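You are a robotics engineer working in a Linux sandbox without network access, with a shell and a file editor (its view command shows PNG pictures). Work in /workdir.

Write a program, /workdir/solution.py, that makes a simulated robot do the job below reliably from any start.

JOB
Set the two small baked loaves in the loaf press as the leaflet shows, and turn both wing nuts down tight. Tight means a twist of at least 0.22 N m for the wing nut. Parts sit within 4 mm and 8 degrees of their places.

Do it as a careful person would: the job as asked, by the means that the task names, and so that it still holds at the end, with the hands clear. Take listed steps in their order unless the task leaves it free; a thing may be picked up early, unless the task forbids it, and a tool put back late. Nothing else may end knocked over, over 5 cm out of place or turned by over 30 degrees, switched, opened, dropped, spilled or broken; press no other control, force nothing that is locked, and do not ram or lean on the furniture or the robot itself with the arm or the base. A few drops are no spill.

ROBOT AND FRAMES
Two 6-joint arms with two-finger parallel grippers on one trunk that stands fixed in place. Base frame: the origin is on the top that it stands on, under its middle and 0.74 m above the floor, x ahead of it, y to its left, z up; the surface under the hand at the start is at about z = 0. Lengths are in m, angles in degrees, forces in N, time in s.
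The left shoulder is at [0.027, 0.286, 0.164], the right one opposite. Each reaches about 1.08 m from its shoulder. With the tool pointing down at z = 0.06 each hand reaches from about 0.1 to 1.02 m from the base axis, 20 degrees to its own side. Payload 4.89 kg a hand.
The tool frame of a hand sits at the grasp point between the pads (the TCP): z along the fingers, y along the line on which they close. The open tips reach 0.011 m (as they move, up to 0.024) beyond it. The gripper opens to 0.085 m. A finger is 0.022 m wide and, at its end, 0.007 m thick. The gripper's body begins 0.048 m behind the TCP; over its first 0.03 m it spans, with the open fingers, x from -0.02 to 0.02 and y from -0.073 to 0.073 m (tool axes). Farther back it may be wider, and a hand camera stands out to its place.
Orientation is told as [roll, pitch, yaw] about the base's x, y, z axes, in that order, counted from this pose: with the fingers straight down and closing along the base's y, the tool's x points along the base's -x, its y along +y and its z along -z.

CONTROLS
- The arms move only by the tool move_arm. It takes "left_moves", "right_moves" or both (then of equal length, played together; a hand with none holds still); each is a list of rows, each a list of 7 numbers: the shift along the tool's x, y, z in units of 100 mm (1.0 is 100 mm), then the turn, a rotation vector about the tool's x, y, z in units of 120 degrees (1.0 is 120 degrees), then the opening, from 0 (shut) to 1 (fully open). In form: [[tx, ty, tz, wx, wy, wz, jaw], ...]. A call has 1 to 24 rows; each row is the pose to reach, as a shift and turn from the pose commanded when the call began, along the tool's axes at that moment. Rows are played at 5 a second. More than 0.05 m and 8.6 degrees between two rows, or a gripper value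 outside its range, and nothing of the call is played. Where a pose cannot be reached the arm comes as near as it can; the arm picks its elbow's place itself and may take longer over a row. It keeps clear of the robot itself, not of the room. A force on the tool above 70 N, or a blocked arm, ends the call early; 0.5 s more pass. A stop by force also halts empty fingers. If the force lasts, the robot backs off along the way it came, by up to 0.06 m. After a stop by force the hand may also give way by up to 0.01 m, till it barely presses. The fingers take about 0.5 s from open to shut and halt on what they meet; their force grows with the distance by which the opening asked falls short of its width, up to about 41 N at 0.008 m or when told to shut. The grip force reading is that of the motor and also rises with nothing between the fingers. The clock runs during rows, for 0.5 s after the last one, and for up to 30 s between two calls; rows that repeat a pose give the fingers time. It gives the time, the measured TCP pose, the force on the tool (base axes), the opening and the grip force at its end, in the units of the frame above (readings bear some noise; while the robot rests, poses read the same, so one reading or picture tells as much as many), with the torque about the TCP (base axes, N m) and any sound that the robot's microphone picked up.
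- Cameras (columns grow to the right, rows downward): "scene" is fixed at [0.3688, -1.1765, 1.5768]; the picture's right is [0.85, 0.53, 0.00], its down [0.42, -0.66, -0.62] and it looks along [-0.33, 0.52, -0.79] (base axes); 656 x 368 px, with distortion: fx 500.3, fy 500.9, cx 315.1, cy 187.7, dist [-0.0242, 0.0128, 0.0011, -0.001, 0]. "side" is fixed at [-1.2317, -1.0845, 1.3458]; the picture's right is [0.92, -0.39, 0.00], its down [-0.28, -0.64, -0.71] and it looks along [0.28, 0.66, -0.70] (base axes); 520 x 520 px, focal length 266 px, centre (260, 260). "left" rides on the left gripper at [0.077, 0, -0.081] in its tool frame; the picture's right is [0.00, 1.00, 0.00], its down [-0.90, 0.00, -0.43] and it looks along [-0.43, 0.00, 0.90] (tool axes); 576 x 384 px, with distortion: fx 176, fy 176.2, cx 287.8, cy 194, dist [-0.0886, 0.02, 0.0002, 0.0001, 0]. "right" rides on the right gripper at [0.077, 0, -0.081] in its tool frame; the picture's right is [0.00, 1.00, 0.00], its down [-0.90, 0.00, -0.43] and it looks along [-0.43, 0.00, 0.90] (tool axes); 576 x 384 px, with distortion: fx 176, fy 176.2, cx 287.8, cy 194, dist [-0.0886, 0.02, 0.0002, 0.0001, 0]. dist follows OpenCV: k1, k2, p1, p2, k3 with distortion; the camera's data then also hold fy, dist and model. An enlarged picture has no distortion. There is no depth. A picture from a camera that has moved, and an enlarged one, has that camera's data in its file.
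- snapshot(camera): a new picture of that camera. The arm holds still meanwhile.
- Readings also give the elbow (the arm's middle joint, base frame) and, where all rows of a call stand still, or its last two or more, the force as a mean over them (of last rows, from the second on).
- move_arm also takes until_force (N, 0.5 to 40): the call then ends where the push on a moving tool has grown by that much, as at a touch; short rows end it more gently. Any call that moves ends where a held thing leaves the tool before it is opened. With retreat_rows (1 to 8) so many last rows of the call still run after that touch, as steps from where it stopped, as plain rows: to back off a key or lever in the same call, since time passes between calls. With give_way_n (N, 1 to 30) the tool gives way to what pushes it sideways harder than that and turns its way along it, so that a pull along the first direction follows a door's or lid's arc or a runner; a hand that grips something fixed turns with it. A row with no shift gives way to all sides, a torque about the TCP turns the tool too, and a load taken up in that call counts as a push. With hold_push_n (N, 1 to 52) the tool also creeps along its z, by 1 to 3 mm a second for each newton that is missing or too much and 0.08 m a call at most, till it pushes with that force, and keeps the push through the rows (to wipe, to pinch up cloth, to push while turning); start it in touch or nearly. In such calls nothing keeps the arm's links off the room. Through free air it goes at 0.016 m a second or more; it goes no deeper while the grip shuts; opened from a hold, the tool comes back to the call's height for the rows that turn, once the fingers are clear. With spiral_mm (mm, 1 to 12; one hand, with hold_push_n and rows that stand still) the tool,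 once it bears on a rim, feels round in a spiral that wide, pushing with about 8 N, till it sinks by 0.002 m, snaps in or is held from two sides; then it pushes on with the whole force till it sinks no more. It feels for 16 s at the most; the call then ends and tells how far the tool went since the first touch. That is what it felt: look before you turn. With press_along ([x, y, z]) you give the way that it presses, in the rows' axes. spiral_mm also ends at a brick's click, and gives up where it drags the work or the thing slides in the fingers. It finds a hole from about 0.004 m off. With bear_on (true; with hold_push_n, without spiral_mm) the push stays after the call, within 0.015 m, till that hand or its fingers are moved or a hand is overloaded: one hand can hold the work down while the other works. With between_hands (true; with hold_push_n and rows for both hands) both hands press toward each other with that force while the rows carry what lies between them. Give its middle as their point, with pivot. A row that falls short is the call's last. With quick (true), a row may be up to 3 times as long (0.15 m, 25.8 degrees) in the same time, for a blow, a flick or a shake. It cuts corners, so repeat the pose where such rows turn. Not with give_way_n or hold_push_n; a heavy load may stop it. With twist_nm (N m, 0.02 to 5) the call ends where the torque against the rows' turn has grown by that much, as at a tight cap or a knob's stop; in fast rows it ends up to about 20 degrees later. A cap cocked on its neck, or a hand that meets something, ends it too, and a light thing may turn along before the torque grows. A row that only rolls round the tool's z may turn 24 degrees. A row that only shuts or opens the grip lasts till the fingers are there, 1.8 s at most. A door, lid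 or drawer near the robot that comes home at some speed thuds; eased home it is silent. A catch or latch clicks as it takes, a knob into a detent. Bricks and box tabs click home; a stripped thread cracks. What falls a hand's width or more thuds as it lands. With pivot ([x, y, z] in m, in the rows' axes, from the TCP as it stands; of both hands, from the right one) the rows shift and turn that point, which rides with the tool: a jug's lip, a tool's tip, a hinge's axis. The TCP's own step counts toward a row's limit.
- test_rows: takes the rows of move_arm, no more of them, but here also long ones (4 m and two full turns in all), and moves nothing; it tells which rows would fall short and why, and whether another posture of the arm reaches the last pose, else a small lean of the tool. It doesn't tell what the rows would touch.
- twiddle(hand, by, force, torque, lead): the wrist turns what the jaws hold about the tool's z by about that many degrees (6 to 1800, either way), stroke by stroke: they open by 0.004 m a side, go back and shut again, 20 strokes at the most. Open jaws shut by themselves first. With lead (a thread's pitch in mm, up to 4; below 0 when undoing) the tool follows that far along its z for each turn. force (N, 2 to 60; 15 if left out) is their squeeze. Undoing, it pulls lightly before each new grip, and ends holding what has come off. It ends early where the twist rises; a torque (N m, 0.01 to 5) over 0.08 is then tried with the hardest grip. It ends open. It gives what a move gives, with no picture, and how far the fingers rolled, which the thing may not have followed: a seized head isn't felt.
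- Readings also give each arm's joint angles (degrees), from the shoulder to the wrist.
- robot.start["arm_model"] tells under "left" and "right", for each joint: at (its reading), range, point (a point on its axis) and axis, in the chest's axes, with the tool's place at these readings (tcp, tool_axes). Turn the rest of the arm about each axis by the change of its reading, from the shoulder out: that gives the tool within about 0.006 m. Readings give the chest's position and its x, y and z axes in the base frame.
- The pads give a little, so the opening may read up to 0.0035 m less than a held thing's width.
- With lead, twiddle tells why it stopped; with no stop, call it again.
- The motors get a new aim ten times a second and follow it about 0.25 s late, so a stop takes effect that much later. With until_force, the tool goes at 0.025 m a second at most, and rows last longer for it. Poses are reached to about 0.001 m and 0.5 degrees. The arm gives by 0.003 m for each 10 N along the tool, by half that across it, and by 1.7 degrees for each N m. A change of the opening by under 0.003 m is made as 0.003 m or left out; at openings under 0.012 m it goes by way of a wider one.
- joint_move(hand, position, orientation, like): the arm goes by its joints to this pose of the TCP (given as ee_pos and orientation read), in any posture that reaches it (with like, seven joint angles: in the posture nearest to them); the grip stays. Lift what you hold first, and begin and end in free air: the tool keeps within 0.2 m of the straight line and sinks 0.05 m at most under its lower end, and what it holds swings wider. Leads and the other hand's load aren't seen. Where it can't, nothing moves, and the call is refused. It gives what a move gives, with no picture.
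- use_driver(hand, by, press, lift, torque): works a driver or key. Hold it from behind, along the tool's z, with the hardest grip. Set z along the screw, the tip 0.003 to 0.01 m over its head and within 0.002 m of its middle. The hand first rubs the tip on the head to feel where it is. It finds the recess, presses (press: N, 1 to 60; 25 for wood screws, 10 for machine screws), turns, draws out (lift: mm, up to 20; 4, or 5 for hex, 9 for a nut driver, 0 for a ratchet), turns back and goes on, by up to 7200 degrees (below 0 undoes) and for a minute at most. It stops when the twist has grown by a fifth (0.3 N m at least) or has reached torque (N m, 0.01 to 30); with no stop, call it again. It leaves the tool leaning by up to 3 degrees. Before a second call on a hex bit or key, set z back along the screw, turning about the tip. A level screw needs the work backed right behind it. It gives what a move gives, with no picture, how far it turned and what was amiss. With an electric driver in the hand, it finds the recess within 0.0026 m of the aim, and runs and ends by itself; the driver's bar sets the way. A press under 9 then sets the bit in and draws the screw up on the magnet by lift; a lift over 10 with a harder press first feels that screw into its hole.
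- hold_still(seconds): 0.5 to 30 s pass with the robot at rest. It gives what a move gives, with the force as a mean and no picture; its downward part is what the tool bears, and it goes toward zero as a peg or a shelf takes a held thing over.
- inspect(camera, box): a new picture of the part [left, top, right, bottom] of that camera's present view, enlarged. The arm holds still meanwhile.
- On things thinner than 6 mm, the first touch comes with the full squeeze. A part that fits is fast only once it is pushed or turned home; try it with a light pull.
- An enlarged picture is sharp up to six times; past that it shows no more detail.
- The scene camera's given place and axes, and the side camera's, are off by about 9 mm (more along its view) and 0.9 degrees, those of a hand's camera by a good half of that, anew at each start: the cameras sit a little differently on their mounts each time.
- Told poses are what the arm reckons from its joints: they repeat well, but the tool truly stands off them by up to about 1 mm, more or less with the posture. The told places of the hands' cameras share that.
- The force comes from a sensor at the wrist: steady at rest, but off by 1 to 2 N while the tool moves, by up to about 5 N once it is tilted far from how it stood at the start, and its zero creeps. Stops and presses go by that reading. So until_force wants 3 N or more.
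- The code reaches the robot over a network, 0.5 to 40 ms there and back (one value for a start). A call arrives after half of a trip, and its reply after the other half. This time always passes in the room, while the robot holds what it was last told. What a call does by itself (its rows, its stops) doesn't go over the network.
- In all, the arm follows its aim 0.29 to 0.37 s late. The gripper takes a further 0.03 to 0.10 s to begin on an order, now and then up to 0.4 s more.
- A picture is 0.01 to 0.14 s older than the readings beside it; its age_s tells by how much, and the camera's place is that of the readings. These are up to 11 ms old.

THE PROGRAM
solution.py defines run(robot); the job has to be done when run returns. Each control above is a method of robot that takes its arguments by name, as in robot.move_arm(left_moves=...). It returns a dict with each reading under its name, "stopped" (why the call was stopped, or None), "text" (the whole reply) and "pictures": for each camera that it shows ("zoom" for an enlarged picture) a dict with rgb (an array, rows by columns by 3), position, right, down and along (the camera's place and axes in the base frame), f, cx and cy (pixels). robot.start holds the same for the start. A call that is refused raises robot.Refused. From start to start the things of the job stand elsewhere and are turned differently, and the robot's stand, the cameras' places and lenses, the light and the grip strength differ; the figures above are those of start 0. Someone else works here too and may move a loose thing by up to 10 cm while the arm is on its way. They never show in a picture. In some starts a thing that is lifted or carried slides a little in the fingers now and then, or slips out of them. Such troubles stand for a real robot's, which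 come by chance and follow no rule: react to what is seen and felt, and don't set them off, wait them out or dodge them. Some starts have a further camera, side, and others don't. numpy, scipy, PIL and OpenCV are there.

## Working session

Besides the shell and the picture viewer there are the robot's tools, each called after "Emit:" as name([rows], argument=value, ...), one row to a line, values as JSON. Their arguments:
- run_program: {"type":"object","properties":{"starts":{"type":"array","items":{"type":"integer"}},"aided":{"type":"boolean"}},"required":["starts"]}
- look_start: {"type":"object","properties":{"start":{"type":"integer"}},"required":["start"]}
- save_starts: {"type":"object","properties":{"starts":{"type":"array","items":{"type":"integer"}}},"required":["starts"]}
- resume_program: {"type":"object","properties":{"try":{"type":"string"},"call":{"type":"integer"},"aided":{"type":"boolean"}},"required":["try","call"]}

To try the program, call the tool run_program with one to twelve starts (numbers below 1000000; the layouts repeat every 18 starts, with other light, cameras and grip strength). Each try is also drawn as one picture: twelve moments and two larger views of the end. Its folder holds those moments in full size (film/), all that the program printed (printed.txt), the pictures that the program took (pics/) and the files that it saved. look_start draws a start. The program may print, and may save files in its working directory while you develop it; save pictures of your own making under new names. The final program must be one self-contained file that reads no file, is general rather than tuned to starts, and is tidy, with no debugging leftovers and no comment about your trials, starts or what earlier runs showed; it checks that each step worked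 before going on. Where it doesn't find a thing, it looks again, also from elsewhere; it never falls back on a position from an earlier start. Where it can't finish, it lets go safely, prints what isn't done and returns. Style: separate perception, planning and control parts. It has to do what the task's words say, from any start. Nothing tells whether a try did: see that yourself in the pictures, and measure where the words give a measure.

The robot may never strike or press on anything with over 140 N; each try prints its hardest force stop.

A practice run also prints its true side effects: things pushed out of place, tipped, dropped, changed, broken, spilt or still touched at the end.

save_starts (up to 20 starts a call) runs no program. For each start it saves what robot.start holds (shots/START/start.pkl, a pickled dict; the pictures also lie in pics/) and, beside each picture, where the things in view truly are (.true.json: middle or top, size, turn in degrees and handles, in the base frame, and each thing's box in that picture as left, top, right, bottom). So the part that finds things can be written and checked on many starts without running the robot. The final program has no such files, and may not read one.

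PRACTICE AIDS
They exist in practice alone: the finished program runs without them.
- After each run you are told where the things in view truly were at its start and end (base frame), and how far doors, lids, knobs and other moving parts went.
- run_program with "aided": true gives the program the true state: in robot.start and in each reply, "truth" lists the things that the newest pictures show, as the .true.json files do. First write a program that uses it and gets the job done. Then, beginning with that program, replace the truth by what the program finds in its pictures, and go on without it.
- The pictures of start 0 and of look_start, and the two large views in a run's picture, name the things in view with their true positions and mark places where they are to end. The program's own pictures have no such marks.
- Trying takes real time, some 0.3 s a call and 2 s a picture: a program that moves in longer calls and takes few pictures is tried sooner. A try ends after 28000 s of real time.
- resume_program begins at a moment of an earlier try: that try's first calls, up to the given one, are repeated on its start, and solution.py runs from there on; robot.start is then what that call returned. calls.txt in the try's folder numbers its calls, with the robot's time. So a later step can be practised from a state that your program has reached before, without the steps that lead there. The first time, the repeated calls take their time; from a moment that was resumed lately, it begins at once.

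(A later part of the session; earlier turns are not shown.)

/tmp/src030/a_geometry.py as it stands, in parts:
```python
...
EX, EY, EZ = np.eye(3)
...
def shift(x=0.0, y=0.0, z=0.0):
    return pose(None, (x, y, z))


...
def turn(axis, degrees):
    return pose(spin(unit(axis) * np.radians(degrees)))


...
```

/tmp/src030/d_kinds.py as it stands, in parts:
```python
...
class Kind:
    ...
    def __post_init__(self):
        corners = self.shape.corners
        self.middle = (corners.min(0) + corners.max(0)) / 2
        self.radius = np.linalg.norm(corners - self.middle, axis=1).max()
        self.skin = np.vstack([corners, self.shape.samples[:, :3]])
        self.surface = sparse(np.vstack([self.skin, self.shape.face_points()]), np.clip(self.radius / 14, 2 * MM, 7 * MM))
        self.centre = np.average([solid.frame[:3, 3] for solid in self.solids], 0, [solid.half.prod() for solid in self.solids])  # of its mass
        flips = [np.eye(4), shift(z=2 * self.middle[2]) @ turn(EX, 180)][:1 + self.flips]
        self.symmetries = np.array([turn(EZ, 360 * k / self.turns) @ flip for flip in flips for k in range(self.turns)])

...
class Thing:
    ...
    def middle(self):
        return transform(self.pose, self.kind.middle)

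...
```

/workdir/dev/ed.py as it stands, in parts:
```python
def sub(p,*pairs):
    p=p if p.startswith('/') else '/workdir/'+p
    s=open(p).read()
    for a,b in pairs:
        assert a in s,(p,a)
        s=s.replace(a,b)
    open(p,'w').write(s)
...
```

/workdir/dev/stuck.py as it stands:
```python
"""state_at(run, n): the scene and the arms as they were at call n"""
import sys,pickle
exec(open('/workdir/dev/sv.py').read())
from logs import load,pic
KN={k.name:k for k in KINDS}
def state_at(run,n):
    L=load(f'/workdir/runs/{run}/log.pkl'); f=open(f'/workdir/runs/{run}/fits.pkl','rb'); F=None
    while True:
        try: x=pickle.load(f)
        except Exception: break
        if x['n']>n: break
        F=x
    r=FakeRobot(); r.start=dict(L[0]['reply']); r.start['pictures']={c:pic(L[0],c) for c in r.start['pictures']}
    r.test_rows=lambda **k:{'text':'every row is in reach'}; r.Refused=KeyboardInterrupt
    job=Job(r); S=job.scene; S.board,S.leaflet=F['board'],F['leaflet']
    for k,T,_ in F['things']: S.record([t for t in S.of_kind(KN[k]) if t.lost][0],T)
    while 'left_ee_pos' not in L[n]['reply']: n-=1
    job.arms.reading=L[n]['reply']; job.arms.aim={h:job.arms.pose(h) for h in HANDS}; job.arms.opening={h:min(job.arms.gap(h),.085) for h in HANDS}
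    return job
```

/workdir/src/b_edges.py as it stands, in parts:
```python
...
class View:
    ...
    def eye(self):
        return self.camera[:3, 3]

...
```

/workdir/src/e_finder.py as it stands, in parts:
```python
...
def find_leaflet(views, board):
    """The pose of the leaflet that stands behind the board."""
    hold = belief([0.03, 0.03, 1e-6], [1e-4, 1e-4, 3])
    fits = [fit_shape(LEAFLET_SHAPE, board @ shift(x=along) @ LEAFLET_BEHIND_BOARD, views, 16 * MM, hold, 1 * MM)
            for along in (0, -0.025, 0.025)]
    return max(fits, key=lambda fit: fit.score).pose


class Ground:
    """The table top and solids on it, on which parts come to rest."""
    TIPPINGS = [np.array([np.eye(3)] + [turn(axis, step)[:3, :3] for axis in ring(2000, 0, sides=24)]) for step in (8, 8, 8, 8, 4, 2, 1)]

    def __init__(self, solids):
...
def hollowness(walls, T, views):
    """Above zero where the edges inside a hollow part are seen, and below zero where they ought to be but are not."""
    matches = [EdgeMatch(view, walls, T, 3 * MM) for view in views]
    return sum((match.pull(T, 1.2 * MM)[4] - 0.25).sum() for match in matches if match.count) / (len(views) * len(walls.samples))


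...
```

```bash
cd /workdir; cat /tmp/s1.py; python3 /tmp/s1.py 2>&1 | tail -20
```

```text
exec(open('/workdir/dev/stuck.py').read())
np.set_printoptions(precision=1,suppress=True,linewidth=200)
for n in (300,304,309,313,320,323,327,340):
    job=state_at('030_start93',n); R=job.planner.router; T=job.arms.aim['right']
    loaf=min([t for t in job.scene.of_kind(LOAF) if not t.lost],key=lambda t:distance(t.pose,T)); loaf.lost=True
    reach=R.reach('right'); P=np.array([moved(T,z*EZ) for z in np.arange(0,.3,.03)])
    print(n,T[:3,3]*1e3,reach.check(P,.085)[1]*1e3,len(list(itertools.islice(R.routes('right',job.arms.aim,PARKED['right'],.085),3))))
300 [ 176.2 -186.8  114.3] [10.6 10.6 10.6 10.6 10.6 10.6 10.6 10.6 10.6 10.6] 3
304 [ 189.7 -180.2   47.7] [10.8 10.8 10.8 10.8 10.8 10.8 10.8 10.8 10.8 10.8] 3
309 [ 190.  -179.7   65.1] [-3.3 -3.3 -3.3 -3.3 -3.3 -3.3 -3.3 -3.3 -3.3 -3.3] 3
313 [ 190.  -179.3  109.8] [-3.4 -3.4 -3.4 -3.4 -3.4 -3.4 -3.4 -3.4 -3.4 -3.4] 3
320 [ 190.  -179.6   93.9] [-3.3 -3.3 -3.3 -3.3 -3.3 -3.3 -3.3 -3.3 -3.3 -3.3] 3
323 [ 190.  -179.6  138.6] [-3.3 -3.3 -3.3 -3.3 -3.3 -3.3 -3.3 -3.3 -3.3 -3.3] 3
327 [ 190.5 -179.1  184. ] [-3.1 -3.1 -3.1 -3.1 -3.1 -3.1 -3.1 -3.1 -3.1 -3.1] 3
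340 [ 190.6 -179.1  228.8] [-3. -3. -3. -3. -3. -3. -3. -3. -3. -3.] 3
```

```bash
cd /workdir; for i in $(seq 110); do pgrep -f "python3.13 dev/fe.py" >/dev/null || break; sleep 5; done; wc -l /tmp/o1.txt /tmp/o2.txt
```

```text
 103 /tmp/o1.txt
  39 /tmp/o2.txt
 142 total
```

```bash
cd /workdir; for i in $(seq 110); do [ $(ps aux | grep "python3.13 dev/fe.p[y]" | wc -l) = 0 ] && break; sleep 5; done; grep -v "\[\] *$" /tmp/o1.txt /tmp/o2.txt | cut -c13-260; wc -l /tmp/o1.txt /tmp/o2.txt
```

```text
030_start92 1 _search_round loaf 2s ['LOST loaf true [244.  44. 118.] t2 [131. -25.  20.] t0 [244.  44.  88.] t2 [130. -24.  40.] t0 [82. -2. 20.] t180'] 
030_start94 0 survey all 30s ['OFF spacer at [198. 305.  28.] e[6.5 1.2 8.1] tilt 85/30'] 
030_start94 3 _search_round spacer 16s ['OFF spacer at [242. -81. 117.] e[ 1.   3.2 -6. ] tilt 0/1'] 
030_start96 0 survey all 109s ['OFF spacer at [192. 239.  21.] e[ 1.2 -0.4  1. ] tilt 89/27'] 
030_start97 0 survey all 70s ['OFF spacer at [92. 92. 19.] e[-0.6  0.2 -1. ] tilt 72/26'] 
030_start98 3 _search_round mould 36s ['OFF mould at [385. 106.  46.] e[-1.1 -0.6  0.3] tilt 9/171'] 
030_start98 4 _examine mould 33s ['OFF mould at [386. 106.  46.] e[-0.4 -0.7 -0.3] tilt 10/171'] 
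032_start120 1 _search_round base 94s [] ['GONE bar', 'GONE plate?', 'GONE plate', 'GONE loaf', 'GONE loaf', 'GONE spacer', 'GONE washer', 'GONE washer', 'GONE wing nut?', 'GONE wing nut']
032_start124 1 _search_round base 32s [] ['GONE washer', 'GONE wing nut']
032_start124 2 _examine base 3s [] ['GONE washer?', 'GONE washer?']
027_start58 0 survey all 80s ['OFF spacer at [199. 306.  29.] e[7.1 1.7 9.2] tilt 84/30'] 
027_start63 1 search mould 14s [] ['GONE washer']
027_start63 2 search mould 19s ['LOST mould true [476. 222.  47.] t76'] ['GONE washer?']
 103 /tmp/o1.txt
  52 /tmp/o2.txt
 155 total
```

```bash
cd /workdir; cat > /tmp/e6.py <<'EOF'
exec(open('/workdir/dev/ed.py').read())
sub('src/e_finder.py',
('''key=lambda fit: fit.score)
        return best
''','''key=lambda fit: fit.score)
        if self.kind.walls:  # a hollow part has the same outline with its opening at the other end
            turned = best.pose @ self.kind.flip
            if hollowness(self.kind.walls, turned, views) > hollowness(self.kind.walls, best.pose, views) + 0.04:
                return replace(best, pose=turned)
        return best
'''))
sub('src/d_kinds.py',
('''        flips = [np.eye(4), shift(z=2 * self.middle[2]) @ turn(EX, 180)][:1 + self.flips]
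''','''        self.flip = shift(z=2 * self.middle[2]) @ turn(EX, 180)
        flips = [np.eye(4), self.flip][:1 + self.flips]
'''))
EOF
python3 /tmp/e6.py; python3 dev/fe.py 030_start98:3,4 027_start69:1,2,4 027_start63:1,2 030_start95:1; python3 dev/build.py dev/trace.py dev/dumpfind.py; rm -rf /tmp/src033; cp -r src /tmp/src033
```

```text
030_start98 3 _search_round mould 38s [] 
030_start98 4 _examine mould 34s [] 
027_start69 1 search mould 1s [] 
027_start69 2 search mould 1s [] 
027_start69 4 search mould 1s [] 
027_start63 1 search mould 12s [] ['GONE washer']
027_start63 2 search mould 18s ['LOST mould true [476. 222.  47.] t76'] ['GONE washer?']
030_start95 1 _search_round mould 1s [] 
2853 lines
```

Emit:
run_program(starts=[126,127,128,129,130,131,132,133,134,135,136,137], aided=true)

```text
start 126: the program ran to its end; ended at 1276 s after 859 calls; force stops 0; side effects: none; picture: runs/033_start126/film.png
truly, at the start (base frame, m): press base middle [0.202, 0.012, 0.078], turned -99.0 degrees; press bar middle [0.397, 0.045, 0.019], turned -90.0 degrees; press mould middle [0.463, 0.392, 0.038], turned -85.0 degrees; small baked loaf middle [0.38, -0.195, 0.032], turned -87.0 degrees; pressing plate middle [0.461, -0.141, 0.027], turned -105.0 degrees; wooden spacer middle [0.215, 0.211, 0.027], turned 89.0 degrees; black washer middle [0.47, 0.185, 0.022], turned -90.0 degrees; press mould middle [0.401, 0.278, 0.039], turned 159.0 degrees; small baked loaf middle [0.272, -0.256, 0.032], turned 41.0 degrees; pressing plate middle [0.441, -0.301, 0.025], turned -53.0 degrees; wooden spacer middle [0.237, 0.354, 0.027], turned 123.0 degrees; black washer middle [0.47, 0.13, 0.022], turned -90.0 degrees; wing nut middle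 [0.47, 0.065, 0.023], turned -90.0 degrees; wing nut middle [0.439, 0.044, 0.02], turned -88.0 degrees; loaf press leaflet middle [0.626, 0.037, 0.133], turned -90.0 degrees; green board middle [0.365, 0.045, 0.013], turned -90.0 degrees
truly, at the end (base frame, m): press base middle [0.244, 0.008, 0.08], turned -86.0 degrees; press bar middle [0.244, 0.009, 0.119], turned 94.0 degrees; press mould middle [0.249, -0.044, 0.057], turned 94.0 degrees; small baked loaf middle [0.238, 0.062, 0.054], turned -85.0 degrees; pressing plate middle [0.249, -0.046, 0.088], turned -86.0 degrees; black washer middle [0.235, 0.133, 0.128], turned -119.0 degrees; press mould middle [0.24, 0.06, 0.057], turned 95.0 degrees; small baked loaf middle [0.25, -0.044, 0.054], turned 94.0 degrees; pressing plate middle [0.241, 0.059, 0.088], turned 95.0 degrees; wooden spacer middle [0.249, -0.046, 0.097], turned 177.0 degrees; black washer middle [0.254, -0.117, 0.128], turned -116.0 degrees; wing nut middle [0.234, 0.133, 0.141], turned -160.0 degrees; wing nut middle [0.254, -0.116, 0.141], turned -175.0 degrees
Setback: the grip is too weak to lift a base.
The loaves are in the press, and both wing nuts are tight.

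start 127: the program ran to its end; ended at 1247 s after 839 calls; force stops 0; side effects: none; picture: runs/033_start127/film.png
truly, at the start (base frame, m): press base middle [0.218, 0.041, 0.078], turned -178.0 degrees; press bar middle [0.397, 0.045, 0.019], turned -90.0 degrees; press mould middle [0.49, 0.323, 0.039], turned -78.0 degrees; small baked loaf middle [0.373, -0.275, 0.032], turned -38.0 degrees; pressing plate middle [0.473, -0.11, 0.027], turned -90.0 degrees; wooden spacer middle [0.309, 0.405, 0.015], turned -107.0 degrees; black washer middle [0.47, 0.185, 0.022], turned -90.0 degrees; press mould middle [0.382, 0.362, 0.039], turned 86.0 degrees; small baked loaf middle [0.182, -0.108, 0.02], turned 94.0 degrees; pressing plate middle [0.492, -0.262, 0.027], turned 144.0 degrees; wooden spacer middle [0.193, 0.347, 0.015], turned 116.0 degrees; black washer middle [0.47, 0.13, 0.022], turned -90.0 degrees; wing nut middle [0.334, -0.165, 0.021], turned 89.0 degrees; wing nut middle [0.378, -0.175, 0.021], turned 34.0 degrees; loaf press leaflet middle [0.625, 0.045, 0.133], turned -90.0 degrees; green board middle [0.365, 0.045, 0.013], turned -90.0 degrees
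truly, at the end (base frame, m): press base middle [0.269, 0.047, 0.08], turned 97.0 degrees; press bar middle [0.269, 0.047, 0.119], turned -82.0 degrees; press mould middle [0.277, -0.004, 0.057], turned -83.0 degrees; small baked loaf middle [0.278, -0.003, 0.054], turned -83.0 degrees; pressing plate middle [0.263, 0.099, 0.088], turned -83.0 degrees; wooden spacer middle [0.264, 0.099, 0.097], turned -169.0 degrees; black washer middle [0.254, 0.171, 0.128], turned -105.0 degrees; press mould middle [0.262, 0.099, 0.057], turned -83.0 degrees; small baked loaf middle [0.262, 0.1, 0.054], turned -80.0 degrees; pressing plate middle [0.277, -0.004, 0.088], turned -83.0 degrees; wooden spacer middle [0.277, -0.004, 0.097], turned 89.0 degrees; black washer middle [0.286, -0.076, 0.128], turned -119.0 degrees; wing nut middle [0.285, -0.077, 0.141], turned -90.0 degrees; wing nut middle [0.253, 0.171, 0.141], turned -74.0 degrees
The loaves are in the press, and both wing nuts are tight.

start 128: the program ran to its end; ended at 1494 s after 1080 calls; force stops 0; side effects: none; picture: runs/033_start128/film.png
truly, at the start (base frame, m): press base middle [0.245, 0.095, 0.08], turned -90.0 degrees; press bar middle [0.347, 0.095, 0.019], turned -90.0 degrees; press mould middle [0.415, 0.34, 0.039], turned -92.0 degrees; small baked loaf middle [0.33, -0.268, 0.027], turned 136.0 degrees; pressing plate middle [0.423, -0.06, 0.027], turned -90.0 degrees; wooden spacer middle [0.256, 0.296, 0.027], turned -90.0 degrees; black washer middle [0.42, 0.235, 0.022], turned -90.0 degrees; press mould middle [0.32, 0.34, 0.039], turned -88.0 degrees; small baked loaf middle [0.131, -0.025, 0.02], turned 85.0 degrees; pressing plate middle [0.457,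 -0.204, 0.027], turned 70.0 degrees; wooden spacer middle [0.161, 0.299, 0.027], turned -81.0 degrees; black washer middle [0.42, 0.18, 0.022], turned -90.0 degrees; wing nut middle [0.346, -0.089, 0.021], turned 97.0 degrees; wing nut middle [0.418, 0.08, 0.021], turned -35.0 degrees; loaf press leaflet middle [0.575, 0.095, 0.133], turned -90.0 degrees; green board middle [0.315, 0.095, 0.013], turned -90.0 degrees
truly, at the end (base frame, m): press base middle [0.243, 0.095, 0.08], turned -90.0 degrees; press bar middle [0.243, 0.095, 0.119], turned -89.0 degrees; press mould middle [0.243, 0.044, 0.057], turned 90.0 degrees; small baked loaf middle [0.244, 0.043, 0.054], turned 91.0 degrees; pressing plate middle [0.244, 0.146, 0.088], turned -90.0 degrees; wooden spacer middle [0.244, 0.146, 0.097], turned -142.0 degrees; black washer middle [0.242, 0.22, 0.128], turned -93.0 degrees; press mould middle [0.244, 0.146, 0.057], turned 90.0 degrees; small baked loaf middle [0.245, 0.144, 0.054], turned -88.0 degrees; pressing plate middle [0.244, 0.043, 0.089], turned 91.0 degrees; wooden spacer middle [0.243, 0.043, 0.097], turned -97.0 degrees; black washer middle [0.244, -0.029, 0.128], turned -122.0 degrees; wing nut middle [0.242, 0.22, 0.141], turned -139.0 degrees; wing nut middle [0.244, -0.03, 0.141], turned -167.0 degrees
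Setback: the left camera's views do not agree.
Setback: a loaf is not between the fingers.
Setback: a plate is not where it was.
The loaves are in the press, and both wing nuts are tight.

start 129: the program ran to its end; ended at 1306 s after 906 calls; force stops 0; side effects: none; picture: runs/033_start129/film.png
truly, at the start (base frame, m): press base middle [0.192, 0.018, 0.077], turned -80.0 degrees; press bar middle [0.397, 0.045, 0.019], turned -90.0 degrees; press mould middle [0.477, 0.372, 0.039], turned -2.0 degrees; small baked loaf middle [0.38, -0.195, 0.032], turned -87.0 degrees; pressing plate middle [0.473, -0.11, 0.027], turned -90.0 degrees; wooden spacer middle [0.192, 0.235, 0.015], turned -66.0 degrees; black washer middle [0.47, 0.185, 0.022], turned -90.0 degrees; press mould middle [0.425, 0.281, 0.039], turned 15.0 degrees; small baked loaf middle [0.198, -0.184, 0.029], turned -158.0 degrees; pressing plate middle [0.453, -0.309, 0.024], turned -117.0 degrees; wooden spacer middle [0.18, 0.354, 0.015], turned -85.0 degrees; black washer middle [0.47, 0.13, 0.022], turned -90.0 degrees; wing nut middle [0.449, 0.063, 0.021], turned 104.0 degrees; wing nut middle [0.493, -0.038, 0.021], turned 137.0 degrees; loaf press leaflet middle [0.625, 0.045, 0.133], turned -90.0 degrees; green board middle [0.365, 0.045, 0.013], turned -90.0 degrees
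truly, at the end (base frame, m): press base middle [0.249, 0.033, 0.08], turned -90.0 degrees; press bar middle [0.248, 0.033, 0.119], turned 90.0 degrees; press mould middle [0.248, 0.086, 0.057], turned -90.0 degrees; small baked loaf middle [0.248, 0.088, 0.054], turned 90.0 degrees; pressing plate middle [0.248, -0.02, 0.088], turned -90.0 degrees; wooden spacer middle [0.249, 0.085, 0.097], turned -37.0 degrees; black washer middle [0.249, 0.158, 0.128], turned -98.0 degrees; press mould middle [0.248, -0.019, 0.057], turned -90.0 degrees; small baked loaf middle [0.246, -0.019, 0.054], turned -89.0 degrees; pressing plate middle [0.248, 0.085, 0.088], turned -90.0 degrees; wooden spacer middle [0.248, -0.02, 0.097], turned -174.0 degrees; black washer middle [0.249, -0.091, 0.128], turned -128.0 degrees; wing nut middle [0.249, 0.158, 0.141], turned -157.0 degrees; wing nut middle [0.248, -0.092, 0.141], turned 88.0 degrees
Setback: a wing nut is not between the fingers.
The loaves are in the press, and both wing nuts are tight.

start 130: the program ran to its end; ended at 1266 s after 875 calls; force stops 0; side effects: none; picture: runs/033_start130/film.png
truly, at the start (base frame, m): press base middle [0.252, -0.033, 0.08], turned -101.0 degrees; press bar middle [0.397, -0.005, 0.019], turned -90.0 degrees; press mould middle [0.503, 0.307, 0.039], turned 170.0 degrees; small baked loaf middle [0.498, -0.287, 0.032], turned -166.0 degrees; pressing plate middle [0.47, -0.085, 0.027], turned 71.0 degrees; wooden spacer middle [0.25, 0.31, 0.027], turned 110.0 degrees; black washer middle [0.47, 0.135, 0.022], turned -90.0 degrees; press mould middle [0.365, 0.267, 0.039], turned 86.0 degrees; small baked loaf middle [0.213, -0.288, 0.032],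 turned -72.0 degrees; pressing plate middle [0.4, -0.35, 0.026], turned 73.0 degrees; wooden spacer middle [0.192, 0.304, 0.02], turned 141.0 degrees; black washer middle [0.47, 0.08, 0.022], turned -90.0 degrees; wing nut middle [0.321, 0.161, 0.02], turned 43.0 degrees; wing nut middle [0.36, -0.041, 0.02], turned 90.0 degrees; loaf press leaflet middle [0.625, -0.005, 0.133], turned -90.0 degrees; green board middle [0.365, -0.005, 0.013], turned -90.0 degrees
truly, at the end (base frame, m): press base middle [0.252, -0.034, 0.08], turned -101.0 degrees; press bar middle [0.253, -0.034, 0.119], turned -101.0 degrees; press mould middle [0.262, 0.017, 0.057], turned 79.0 degrees; small baked loaf middle [0.241, -0.084, 0.054], turned -102.0 degrees; pressing plate middle [0.243, -0.086, 0.088], turned 79.0 degrees; wooden spacer middle [0.264, 0.015, 0.097], turned -31.0 degrees; black washer middle [0.276, 0.088, 0.128], turned -115.0 degrees; press mould middle [0.242, -0.086, 0.057], turned -101.0 degrees; small baked loaf middle [0.264, 0.017, 0.054], turned -103.0 degrees; pressing plate middle [0.263, 0.016, 0.088], turned -101.0 degrees; wooden spacer middle [0.244, -0.087, 0.097], turned 166.0 degrees; black washer middle [0.228, -0.156, 0.128], turned -124.0 degrees; wing nut middle [0.277, 0.089, 0.141], turned -166.0 degrees; wing nut middle [0.228, -0.157, 0.141], turned -90.0 degrees
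Setback: a spacer is not where it was.
The loaves are in the press, and both wing nuts are tight.

start 131: the program ran to its end; ended at 1224 s after 875 calls; force stops 0; side effects: none; picture: runs/033_start131/film.png
truly, at the start (base frame, m): press base middle [0.237, 0.091, 0.08], turned -90.0 degrees; press bar middle [0.338, 0.092, 0.019], turned -90.0 degrees; press mould middle [0.478, 0.376, 0.035], turned -82.0 degrees; small baked loaf middle [0.316, -0.206, 0.032], turned 128.0 degrees; pressing plate middle [0.415, -0.063, 0.027], turned -90.0 degrees; wooden spacer middle [0.176, 0.465, 0.015], turned 7.0 degrees; black washer middle [0.411, 0.232, 0.022], turned -90.0 degrees; press mould middle [0.307, 0.409, 0.039], turned 47.0 degrees; small baked loaf middle [0.197, -0.159, 0.032], turned 127.0 degrees; pressing plate middle [0.47, -0.21, 0.025], turned 147.0 degrees; wooden spacer middle [0.134, 0.308, 0.015], turned 10.0 degrees; black washer middle [0.411, 0.177, 0.022], turned -90.0 degrees; wing nut middle [0.411, 0.112, 0.023], turned -90.0 degrees; wing nut middle [0.329, -0.084, 0.021], turned -65.0 degrees; loaf press leaflet middle [0.575, 0.095, 0.133], turned -90.0 degrees; green board middle [0.307, 0.091, 0.013], turned -90.0 degrees
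truly, at the end (base frame, m): press base middle [0.236, 0.091, 0.08], turned -90.0 degrees; press bar middle [0.236, 0.091, 0.119], turned -90.0 degrees; press mould middle [0.237, 0.038, 0.057], turned 90.0 degrees; small baked loaf middle [0.239, 0.039, 0.054], turned 90.0 degrees; pressing plate middle [0.238, 0.038, 0.088], turned -90.0 degrees; wooden spacer middle [0.238, 0.037, 0.097], turned -82.0 degrees; black washer middle [0.236, 0.216, 0.128], turned -91.0 degrees; press mould middle [0.237, 0.142, 0.057], turned -90.0 degrees; small baked loaf middle [0.238, 0.143, 0.054], turned 90.0 degrees; pressing plate middle [0.237, 0.142, 0.088], turned -90.0 degrees; wooden spacer middle [0.237, 0.143, 0.097], turned -22.0 degrees; black washer middle [0.237, -0.034, 0.128], turned -128.0 degrees; wing nut middle [0.235, 0.216, 0.141], turned -139.0 degrees; wing nut middle [0.237, -0.034, 0.141], turned -76.0 degrees
Setback: a mould is not between the fingers.
The loaves are in the press, and both wing nuts are tight.

start 132: the program ran to its end; ended at 1297 s after 1042 calls; force stops 0; side effects: none; picture: runs/033_start132/film.png
truly, at the start (base frame, m): press base middle [0.295, 0.045, 0.08], turned -90.0 degrees; press bar middle [0.397, 0.045, 0.019], turned -90.0 degrees; press mould middle [0.47, 0.332, 0.039], turned 148.0 degrees; small baked loaf middle [0.38, -0.195, 0.032], turned -87.0 degrees; pressing plate middle [0.473, -0.11, 0.027], turned -90.0 degrees; wooden spacer middle [0.191, 0.239, 0.02], turned 174.0 degrees; black washer middle [0.47, 0.185, 0.022], turned -90.0 degrees; press mould middle [0.34, 0.332, 0.039], turned 142.0 degrees; small baked loaf middle [0.241, -0.162, 0.032], turned -149.0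 degrees; pressing plate middle [0.542, -0.252, 0.023], turned -40.0 degrees; wooden spacer middle [0.172, 0.324, 0.015], turned -92.0 degrees; black washer middle [0.47, 0.13, 0.022], turned -90.0 degrees; wing nut middle [0.458, 0.045, 0.02], turned 28.0 degrees; wing nut middle [0.336, 0.244, 0.02], turned 164.0 degrees; loaf press leaflet middle [0.625, 0.045, 0.133], turned -90.0 degrees; green board middle [0.365, 0.045, 0.013], turned -90.0 degrees
truly, at the end (base frame, m): press base middle [0.292, 0.042, 0.08], turned -90.0 degrees; press bar middle [0.292, 0.042, 0.119], turned -90.0 degrees; press mould middle [0.292, 0.093, 0.057], turned 90.0 degrees; small baked loaf middle [0.292, 0.093, 0.054], turned -90.0 degrees; pressing plate middle [0.292, 0.092, 0.089], turned -90.0 degrees; wooden spacer middle [0.293, -0.011, 0.097], turned 107.0 degrees; black washer middle [0.291, 0.167, 0.128], turned -112.0 degrees; press mould middle [0.293, -0.01, 0.057], turned 90.0 degrees; small baked loaf middle [0.295, -0.009, 0.054], turned -90.0 degrees; pressing plate middle [0.292, -0.011, 0.089], turned 90.0 degrees; wooden spacer middle [0.292, 0.092, 0.097], turned -36.0 degrees; black washer middle [0.293, -0.082, 0.128], turned -115.0 degrees; wing nut middle [0.293, -0.083, 0.141], turned -166.0 degrees; wing nut middle [0.291, 0.167, 0.141], turned -158.0 degrees
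Setback: a spacer is not where it was.
Setback: a washer is not where it was.
The loaves are in the press, and both wing nuts are tight.

start 133: the program ran to its end; ended at 2024 s after 1520 calls; force stops 2, the hardest at 70 N; side effects: none; picture: runs/033_start133/film.png
truly, at the start (base frame, m): press base middle [0.195, -0.005, 0.08], turned -90.0 degrees; press bar middle [0.297, -0.005, 0.019], turned -90.0 degrees; press mould middle [0.406, 0.327, 0.039], turned 90.0 degrees; small baked loaf middle [0.35, -0.326, 0.032], turned 64.0 degrees; pressing plate middle [0.373, -0.16, 0.027], turned -90.0 degrees; wooden spacer middle [0.152, 0.334, 0.027], turned -137.0 degrees; black washer middle [0.37, 0.135, 0.022], turned -90.0 degrees; press mould middle [0.258, 0.228, 0.039], turned -66.0 degrees; small baked loaf middle [0.145, -0.243, 0.032], turned 136.0 degrees; pressing plate middle [0.462, -0.289, 0.021], turned -144.0 degrees; wooden spacer middle [0.093, 0.092, 0.02], turned -85.0 degrees; black washer middle [0.37, 0.08, 0.022], turned -90.0 degrees; wing nut middle [0.37, 0.015, 0.023], turned -90.0 degrees; wing nut middle [0.37, -0.061, 0.023], turned -90.0 degrees; loaf press leaflet middle [0.525, -0.005, 0.133], turned -90.0 degrees; green board middle [0.265, -0.005, 0.013], turned -90.0 degrees
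truly, at the end (base frame, m): press base middle [0.195, -0.007, 0.08], turned -90.0 degrees; press bar middle [0.194, -0.007, 0.119], turned -90.0 degrees; press mould middle [0.196, 0.045, 0.057], turned -90.0 degrees; small baked loaf middle [0.196, -0.06, 0.054], turned 90.0 degrees; pressing plate middle [0.195, 0.044, 0.088], turned -89.0 degrees; wooden spacer middle [0.196, -0.06, 0.097], turned -135.0 degrees; black washer middle [0.195, 0.118, 0.128], turned -112.0 degrees; press mould middle [0.196, -0.059, 0.057], turned -90.0 degrees; small baked loaf middle [0.197, 0.046, 0.054], turned 90.0 degrees; pressing plate middle [0.196, -0.06, 0.088], turned -90.0 degrees; wooden spacer middle [0.196, 0.045, 0.097], turned -67.0 degrees; black washer middle [0.195, -0.131, 0.128], turned -57.0 degrees; wing nut middle [0.194, 0.118, 0.141], turned -163.0 degrees; wing nut middle [0.195, -0.132, 0.141], turned -73.0 degrees
Setback: a spacer is not seen in its place.
Setback: the left hand was stopped on its way.
Setback: the left hand was stopped on its way.
Setback: a wing nut is not between the fingers.
The loaves are in the press, and both wing nuts are tight.

start 134: the program ran to its end; ended at 1249 s after 862 calls; force stops 0; side effects: none; picture: runs/033_start134/film.png
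truly, at the start (base frame, m): press base middle [0.187, -0.057, 0.077], turned -113.0 degrees; press bar middle [0.397, -0.055, 0.019], turned -90.0 degrees; press mould middle [0.483, 0.228, 0.039], turned 91.0 degrees; small baked loaf middle [0.38, -0.295, 0.032], turned -87.0 degrees; pressing plate middle [0.473, -0.21, 0.027], turned -90.0 degrees; wooden spacer middle [0.177, 0.294, 0.015], turned 53.0 degrees; black washer middle [0.47, 0.085, 0.022], turned -90.0 degrees; press mould middle [0.37, 0.19, 0.039], turned -88.0 degrees; small baked loaf middle [0.25, -0.368, 0.032], turned 66.0 degrees; pressing plate middle [0.497, -0.363, 0.027], turned 52.0 degrees; wooden spacer middle [0.242, 0.209, 0.027], turned 123.0 degrees; black washer middle [0.47, 0.03, 0.022], turned -90.0 degrees; wing nut middle [0.47, -0.035, 0.023], turned -90.0 degrees; wing nut middle [0.473, -0.093, 0.021], turned 83.0 degrees; loaf press leaflet middle [0.625, -0.055, 0.133], turned -90.0 degrees; green board middle [0.365, -0.055, 0.013], turned -90.0 degrees
truly, at the end (base frame, m): press base middle [0.246, -0.065, 0.08], turned -89.0 degrees; press bar middle [0.246, -0.066, 0.119], turned -89.0 degrees; press mould middle [0.245, -0.014, 0.057], turned 91.0 degrees; small baked loaf middle [0.247, -0.012, 0.054], turned -89.0 degrees; pressing plate middle [0.245, -0.015, 0.088], turned -90.0 degrees; wooden spacer middle [0.248, -0.118, 0.097], turned 100.0 degrees; black washer middle [0.244, 0.059, 0.128], turned -111.0 degrees; press mould middle [0.247, -0.118, 0.057], turned -89.0 degrees; small baked loaf middle [0.245, -0.119, 0.054], turned -88.0 degrees; pressing plate middle [0.248, -0.118, 0.088], turned 91.0 degrees; wooden spacer middle [0.246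, -0.016, 0.097], turned 95.0 degrees; black washer middle [0.249, -0.19, 0.128], turned -108.0 degrees; wing nut middle [0.248, -0.19, 0.141], turned -104.0 degrees; wing nut middle [0.243, 0.06, 0.141], turned -75.0 degrees
Setback: the grip is too weak to lift a base.
The loaves are in the press, and both wing nuts are tight.

start 135: the program ran to its end; ended at 1235 s after 815 calls; force stops 0; side effects: none; picture: runs/033_start135/film.png
truly, at the start (base frame, m): press base middle [0.295, 0.045, 0.08], turned -90.0 degrees; press bar middle [0.397, 0.045, 0.019], turned -90.0 degrees; press mould middle [0.466, 0.357, 0.039], turned 66.0 degrees; small baked loaf middle [0.399, -0.228, 0.032], turned 80.0 degrees; pressing plate middle [0.47, -0.093, 0.027], turned 84.0 degrees; wooden spacer middle [0.218, 0.373, 0.027], turned 93.0 degrees; black washer middle [0.47, 0.185, 0.022], turned -90.0 degrees; press mould middle [0.339, 0.34, 0.039], turned -143.0 degrees; small baked loaf middle [0.18, -0.071, 0.02], turned 83.0 degrees; pressing plate middle [0.526, -0.253, 0.025], turned 13.0 degrees; wooden spacer middle [0.168, 0.274, 0.015], turned -102.0 degrees; black washer middle [0.47, 0.13, 0.022], turned -90.0 degrees; wing nut middle [0.47, 0.065, 0.023], turned -90.0 degrees; wing nut middle [0.464, 0.009, 0.021], turned 85.0 degrees; loaf press leaflet middle [0.629, 0.036, 0.133], turned -90.0 degrees; green board middle [0.365, 0.045, 0.013], turned -90.0 degrees
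truly, at the end (base frame, m): press base middle [0.292, 0.044, 0.08], turned -90.0 degrees; press bar middle [0.292, 0.043, 0.119], turned -90.0 degrees; press mould middle [0.292, 0.095, 0.057], turned -90.0 degrees; small baked loaf middle [0.292, 0.095, 0.054], turned -87.0 degrees; pressing plate middle [0.293, -0.009, 0.088], turned 89.0 degrees; wooden spacer middle [0.294, 0.094, 0.097], turned -142.0 degrees; black washer middle [0.292, 0.168, 0.128], turned -110.0 degrees; press mould middle [0.292, -0.009, 0.057], turned 90.0 degrees; pressing plate middle [0.293, 0.095, 0.088], turned 91.0 degrees; black washer middle [0.292, -0.081, 0.128], turned -107.0 degrees; wing nut middle [0.292, 0.169, 0.141], turned -151.0 degrees; wing nut middle [0.291, -0.081, 0.141], turned 83.0 degrees
The loaves are in the press, and both wing nuts are tight.

start 136: the program ran to its end; ended at 1716 s after 1175 calls; force stops 0; side effects: none; picture: runs/033_start136/film.png
truly, at the start (base frame, m): press base middle [0.295, 0.045, 0.08], turned -90.0 degrees; press bar middle [0.397, 0.045, 0.019], turned -90.0 degrees; press mould middle [0.505, 0.373, 0.039], turned 114.0 degrees; small baked loaf middle [0.373, -0.257, 0.032], turned 84.0 degrees; pressing plate middle [0.473, -0.11, 0.027], turned -90.0 degrees; wooden spacer middle [0.212, 0.367, 0.027], turned 84.0 degrees; black washer middle [0.47, 0.185, 0.022], turned -90.0 degrees; press mould middle [0.366, 0.316, 0.039], turned -139.0 degrees; small baked loaf middle [0.214, -0.165, 0.032], turned -63.0 degrees; pressing plate middle [0.498, -0.246, 0.027], turned -128.0 degrees; wooden spacer middle [0.233, 0.308, 0.027], turned 159.0 degrees; black washer middle [0.47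, 0.13, 0.022], turned -90.0 degrees; wing nut middle [0.459, 0.047, 0.021], turned 163.0 degrees; wing nut middle [0.454, -0.011, 0.021], turned -168.0 degrees; loaf press leaflet middle [0.625, 0.045, 0.133], turned -90.0 degrees; green board middle [0.365, 0.045, 0.013], turned -90.0 degrees
truly, at the end (base frame, m): press base middle [0.293, 0.044, 0.08], turned -90.0 degrees; press bar middle [0.293, 0.043, 0.119], turned -90.0 degrees; press mould middle [0.294, 0.095, 0.057], turned 90.0 degrees; small baked loaf middle [0.295, 0.097, 0.054], turned 91.0 degrees; pressing plate middle [0.293, 0.096, 0.088], turned -89.0 degrees; wooden spacer middle [0.293, -0.008, 0.097], turned 3.0 degrees; black washer middle [0.294, 0.169, 0.128], turned -90.0 degrees; press mould middle [0.293, -0.008, 0.057], turned 90.0 degrees; small baked loaf middle [0.292, -0.008, 0.054], turned 90.0 degrees; pressing plate middle [0.293, -0.008, 0.089], turned -91.0 degrees; wooden spacer middle [0.294, 0.096, 0.097], turned -171.0 degrees; black washer middle [0.293, -0.081, 0.128], turned -120.0 degrees; wing nut middle [0.293, -0.081, 0.141], turned 79.0 degrees; wing nut middle [0.293, 0.169, 0.141], turned -155.0 degrees
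Setback: a mould is not between the fingers.
Setback: a loaf is not between the fingers.
Setback: a wing nut is not between the fingers.
Setback: a wing nut is not between the fingers.
The loaves are in the press, and both wing nuts are tight.

start 137: the program ran to its end; ended at 1248 s after 840 calls; force stops 0; side effects: none; picture: runs/033_start137/film.png
truly, at the start (base frame, m): press base middle [0.245, 0.095, 0.08], turned -90.0 degrees; press bar middle [0.347, 0.095, 0.019], turned -90.0 degrees; press mould middle [0.426, 0.385, 0.039], turned -143.0 degrees; small baked loaf middle [0.334, -0.179, 0.032], turned 59.0 degrees; pressing plate middle [0.423, -0.06, 0.027], turned -90.0 degrees; wooden spacer middle [0.192, 0.277, 0.027], turned -43.0 degrees; black washer middle [0.42, 0.235, 0.022], turned -90.0 degrees; press mould middle [0.301, 0.377, 0.039], turned -71.0 degrees; small baked loaf middle [0.246, -0.111, 0.032], turned 74.0 degrees; pressing plate middle [0.454, -0.199, 0.027], turned 104.0 degrees; wooden spacer middle [0.187, 0.382, 0.027], turned -30.0 degrees; black washer middle [0.42, 0.18, 0.022], turned -90.0 degrees; wing nut middle [0.405, 0.015, 0.021], turned 30.0 degrees; wing nut middle [0.358, 0.286, 0.021], turned -114.0 degrees; loaf press leaflet middle [0.578, 0.101, 0.133], turned -89.0 degrees; green board middle [0.315, 0.095, 0.013], turned -90.0 degrees
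truly, at the end (base frame, m): press base middle [0.242, 0.096, 0.08], turned -90.0 degrees; press bar middle [0.243, 0.095, 0.119], turned -90.0 degrees; press mould middle [0.242, 0.147, 0.057], turned 90.0 degrees; small baked loaf middle [0.241, 0.147, 0.054], turned -89.0 degrees; pressing plate middle [0.242, 0.148, 0.089], turned -90.0 degrees; wooden spacer middle [0.243, 0.147, 0.097], turned 48.0 degrees; black washer middle [0.243, 0.22, 0.128], turned -94.0 degrees; press mould middle [0.242, 0.044, 0.057], turned 90.0 degrees; small baked loaf middle [0.243, 0.046, 0.054], turned 91.0 degrees; pressing plate middle [0.242, 0.044, 0.088], turned -89.0 degrees; black washer middle [0.242, -0.029, 0.128], turned -127.0 degrees; wing nut middle [0.242, -0.029, 0.141], turned -74.0 degrees; wing nut middle [0.243, 0.221, 0.141], turned -132.0 degrees
Setback: a wing nut is not between the fingers.
The loaves are in the press, and both wing nuts are tight.
```

```bash
cd /workdir && wc -l src/*.py && ls runs | tail -15 && cat dev/sb.py && grep -n "stopped on its way\|not seen in its place\|not between" runs/033_start133/notes.txt
```

```text
   148 src/a_geometry.py
   313 src/b_edges.py
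   103 src/c_shapes.py
   135 src/d_kinds.py
   299 src/e_finder.py
    77 src/f_scene.py
   161 src/l_grips.py
    93 src/m_kinematics.py
   108 src/n_room.py
    33 src/o_paths.py
   350 src/p_planner.py
   153 src/s_arms.py
    50 src/t_mover.py
   169 src/u_surveyor.py
   267 src/v_handler.py
   122 src/w_screwing.py
   184 src/x_job.py
  2765 total
032_start123
032_start124
032_start91
033_start126
033_start127
033_start128
033_start129
033_start130
033_start131
033_start132
033_start133
033_start134
033_start135
033_start136
033_start137
"""sb.py RUN [before] [after]: the notes round each setback"""
import sys,re
L=[l.rstrip()[:170] for l in open(f'/workdir/runs/{sys.argv[1]}/notes.txt') if 'cannot play' not in l]
b=int(sys.argv[2]) if len(sys.argv)>2 else 3; a=int(sys.argv[3]) if len(sys.argv)>3 else 0; most=int(sys.argv[4]) if len(sys.argv)>4 else 6
idx=[i for i,l in enumerate(L) if 'Setback' in l][:most]; show=set()
for i in idx:
    show|=set(range(max(0,i-b),min(len(L),i+a+1))); p=[j for j in range(i) if 'PICK' in L[j]]; show|=set(p[-1:])
for i in sorted(show): print(L[i])
136:  446 #370 >>> Setback: a spacer is not seen in its place.
165:  868 #723 >>> Setback: the left hand was stopped on its way.
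191: 1191 #1004 >>> Setback: the left hand was stopped on its way.
287: 1438 #1223 >>> Setback: a wing nut is not between the fingers.
```

```bash
cd /workdir && cat src/x_job.py
```

```text
# ======================================================================================
# The job
# ======================================================================================

Step = collections.namedtuple("Step", "name is_done work")


class Job:
    """Always works on the first of the leaflet's steps that is not done, and sets things in order after each setback."""
    ROUNDS = 24

    def __init__(self, robot):
        start = robot.start
        chest = pose(np.array(start["chest axes"]).T, start["chest position"])
        kinematics = {hand: Kinematics(start["arm_model"][hand], chest) for hand in HANDS}
        self.arms = Arms(robot)
        self.scene = Scene([arm.points[0] for arm in kinematics.values()])
        self.planner = Planner(Router(kinematics, self.scene))
        self.mover = Mover(self.arms, self.planner.router)
        self.surveyor = Surveyor(self.mover, {hand: HandCamera(self.arms, hand) for hand in HANDS}, self.scene)
        self.handler = Handler(self.mover, self.surveyor, self.planner)
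        self.doubts = collections.Counter()  # how often each part has been gone for with each hand and grip
        self.steps = self._steps()

    def _steps(self):
        base, moulds, plates, sides = self.scene.base, self.scene.of_kind(MOULD), self.scene.of_kind(PLATE), (-1, 1)
        nuts = [Screwing(self.handler, nut_seat(base, side)) for side in sides]
        return [
            Step("finding the parts", lambda: self.surveyor.calibrated, self.surveyor.survey),
            Step("setting the base level", lambda: base.placed, self._steady_base),
            self._filling("the moulds", [mould_seat(base, side) for side in sides]),
            self._filling("the loaves", [loaf_seat(mould) for mould in moulds]),
            self._filling("the pressing plates", [plate_seat(mould) for mould in moulds]),
            self._filling("the spacers", [spacer_seat(plate) for plate in plates]),
            self._filling("the bar", [bar_seat(base)]),
            self._filling("the washers", [washer_seat(base, side) for side in sides]),
            self._filling("the wing nuts", [nut.seat for nut in nuts]),
            Step("running the wing nuts down", lambda: all(nut.seated for nut in nuts), lambda: min(nuts, key=lambda nut: nut.seated).run_down()),
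            Step("tightening the wing nuts", lambda: all(nut.tight for nut in nuts), lambda: min(nuts, key=lambda nut: nut.tight).tighten()),
        ]

    def _filling(self, name, seats):
        return Step(name, lambda: all(seat.thing for seat in seats), lambda: self._fill_one([seat for seat in seats if not seat.thing]))

    def undone(self):
        return [step for step in self.steps if not step.is_done()]

    def work(self):
        rounds, setbacks, shaken = collections.Counter(), collections.Counter(), False
        while self.undone():
            step = self.undone()[0]
            rounds[step.name] += 1
            if rounds[step.name] > self.ROUNDS:
                raise Unfinished("it has been tried too often")
            try:
                if shaken:
                    self._recover(look_round=setbacks[step.name] % 3 == 0)
                    shaken = False
                if not step.is_done():
                    step.work()
            except (Setback, ArithmeticError, LookupError, ValueError) as setback:
                setbacks[step.name], shaken = setbacks[step.name] + 1, True
                print(f"Setback: {setback}.")

    def _recover(self, look_round):
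        self.handler.withdraw()
        if self.surveyor.calibrated:
            if self.scene.base.lost:
                self.surveyor.search(self.scene.base)
            if self.mover.load:
                self.handler.unload()
            if look_round:
                self.surveyor.refresh()

    def _cost(self, plan):
        """The cost of a transfer or a drag, with what speaks against trying the same again and against changing hands."""
        return plan.cost + 0.5 * self.doubts[plan.thing, plan.hand, id(plan.grip)] + 0.2 * (plan.hand != self.handler.hand)

    def _note_try(self, plan):
        self.doubts[plan.thing, plan.hand, id(plan.grip)] += 1

    def _tries(self, thing):
        return sum(count for (tried, *_), count in self.doubts.items() if tried is thing)

    def _carry_out(self, transfers):
        """Carries out the first of the transfers for which there are ways. Tells whether there was one."""
        transfer = next(filter(self.mover.rehearses, transfers), None)
        if transfer:
            self._note_try(transfer)
            if transfer.seat.hidden:
                self.handler.preview(transfer)
            self.handler.pick(transfer)
            self.handler.place(transfer.seat, transfer.grip, transfer.place)
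        return transfer is not None

    def _steady_base(self):
        """Brings a base that overhangs the board onto it: at first as a whole, or else end by end."""
        base = self.scene.base
        if base.lost:
            self.surveyor.search(base)
        tries = self._tries(base)
        if tries < 8 and not self.planner.is_steady(base.pose):
            for seat in self.planner.level_places(base)[:1]:
                self._make_room(seat.pose @ seat.variants[0])
            places = self.planner.level_places(base)
            ways = (self._drag_base, self._lift_base) if tries else (self._lift_base, self._drag_base)
            if any(way(base, places) for way in ways):
                return
        self._make_room(base.pose)
        base.placed = True

    def _lift_base(self, base, places):
        lifted = self._carry_out(itertools.islice(self.planner.lifts(base, places), Planner.CHOICES))
        if lifted:
            self.handler.refit(base)
        return lifted

    def _drag_base(self, base, places):
        for drag in itertools.islice(self.planner.drags(base, places, self._cost), 2 * Planner.CHOICES):
            self.mover.park(other(drag.hand))
            if self.mover.way(drag.hand, drag.pick.above, [drag.pick.tool, *thinned(drag.tools, 10)]):
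                self._note_try(drag)
                self.handler.drag(drag)
                return True
        return False

    def _make_room(self, place):
        """Stands aside the wing nuts that lie so close to the base's place that the filled press would hem them in."""
        slab, standing = BASE.solids[0].at(place), [rest for rest in NUT.landings if rest.tilt < 45]
        for nut in self.scene.of_kind(NUT):
            if nut.pose is None or self._tries(nut) > 3:
                continue
            if nut.lost:
                self.surveyor.search(nut)
            if nut.pose[2, 2] < 0.7 and slab.distances(nut.middle[None])[0] < 0.07:
                self._carry_out(self.planner.removals(nut, standing, [slab]))

    def _fill_one(self, seats):
        """Brings a part on towards one of the empty seats."""
        loose = [thing for thing in self.scene.of_kind(seats[0].kind) if not thing.placed]
        for thing in loose:
            if thing.lost and self._turns_up_seated(thing, seats):
                return
        if not self._carry_out(self.planner.choices([thing for thing in loose if not thing.lost], seats, self._cost)):
            for thing in loose:
                self.scene.lose(thing)
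            raise Setback(f"no hand can take a {loose[0].kind.name} where it lies")

    def _turns_up_seated(self, thing, seats):
        """Looks for a lost part, and tells whether it has ended in one of the seats."""
        near = [seat for seat in seats if thing.pose is not None and np.hypot(*(seat.pose[:3, 3] - thing.middle)[:2]) < 0.04]
        if not any(self.handler.look_into(seat, thing) for seat in near):
            self.surveyor.search(thing)
            for seat in seats:
                if seat.holds(thing.pose):
                    seat.book(thing)
        return thing.placed

    def _empty_hand(self):
        if self.mover.load:
            self.mover.load.transfer = None
            self.handler.unload()

    def clear_hands(self):
        """Puts down whatever is held, and takes both hands up out of the way."""
        withdraw = self.handler.withdraw
        for action in (withdraw, self._empty_hand, withdraw, *(functools.partial(self.mover.park, hand) for hand in HANDS)):
            try:
                action()
            except Setback as setback:
                print(f"While clearing the hands: {setback}.")


def run(robot):
    job = Job(robot)
    try:
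        job.work()
        print("The loaves are in the press, and both wing nuts are tight.")
    except Unfinished as reason:
        print(f"Not done, because {reason}: {', '.join(step.name for step in job.undone())}.")
    finally:
        job.clear_hands()
```

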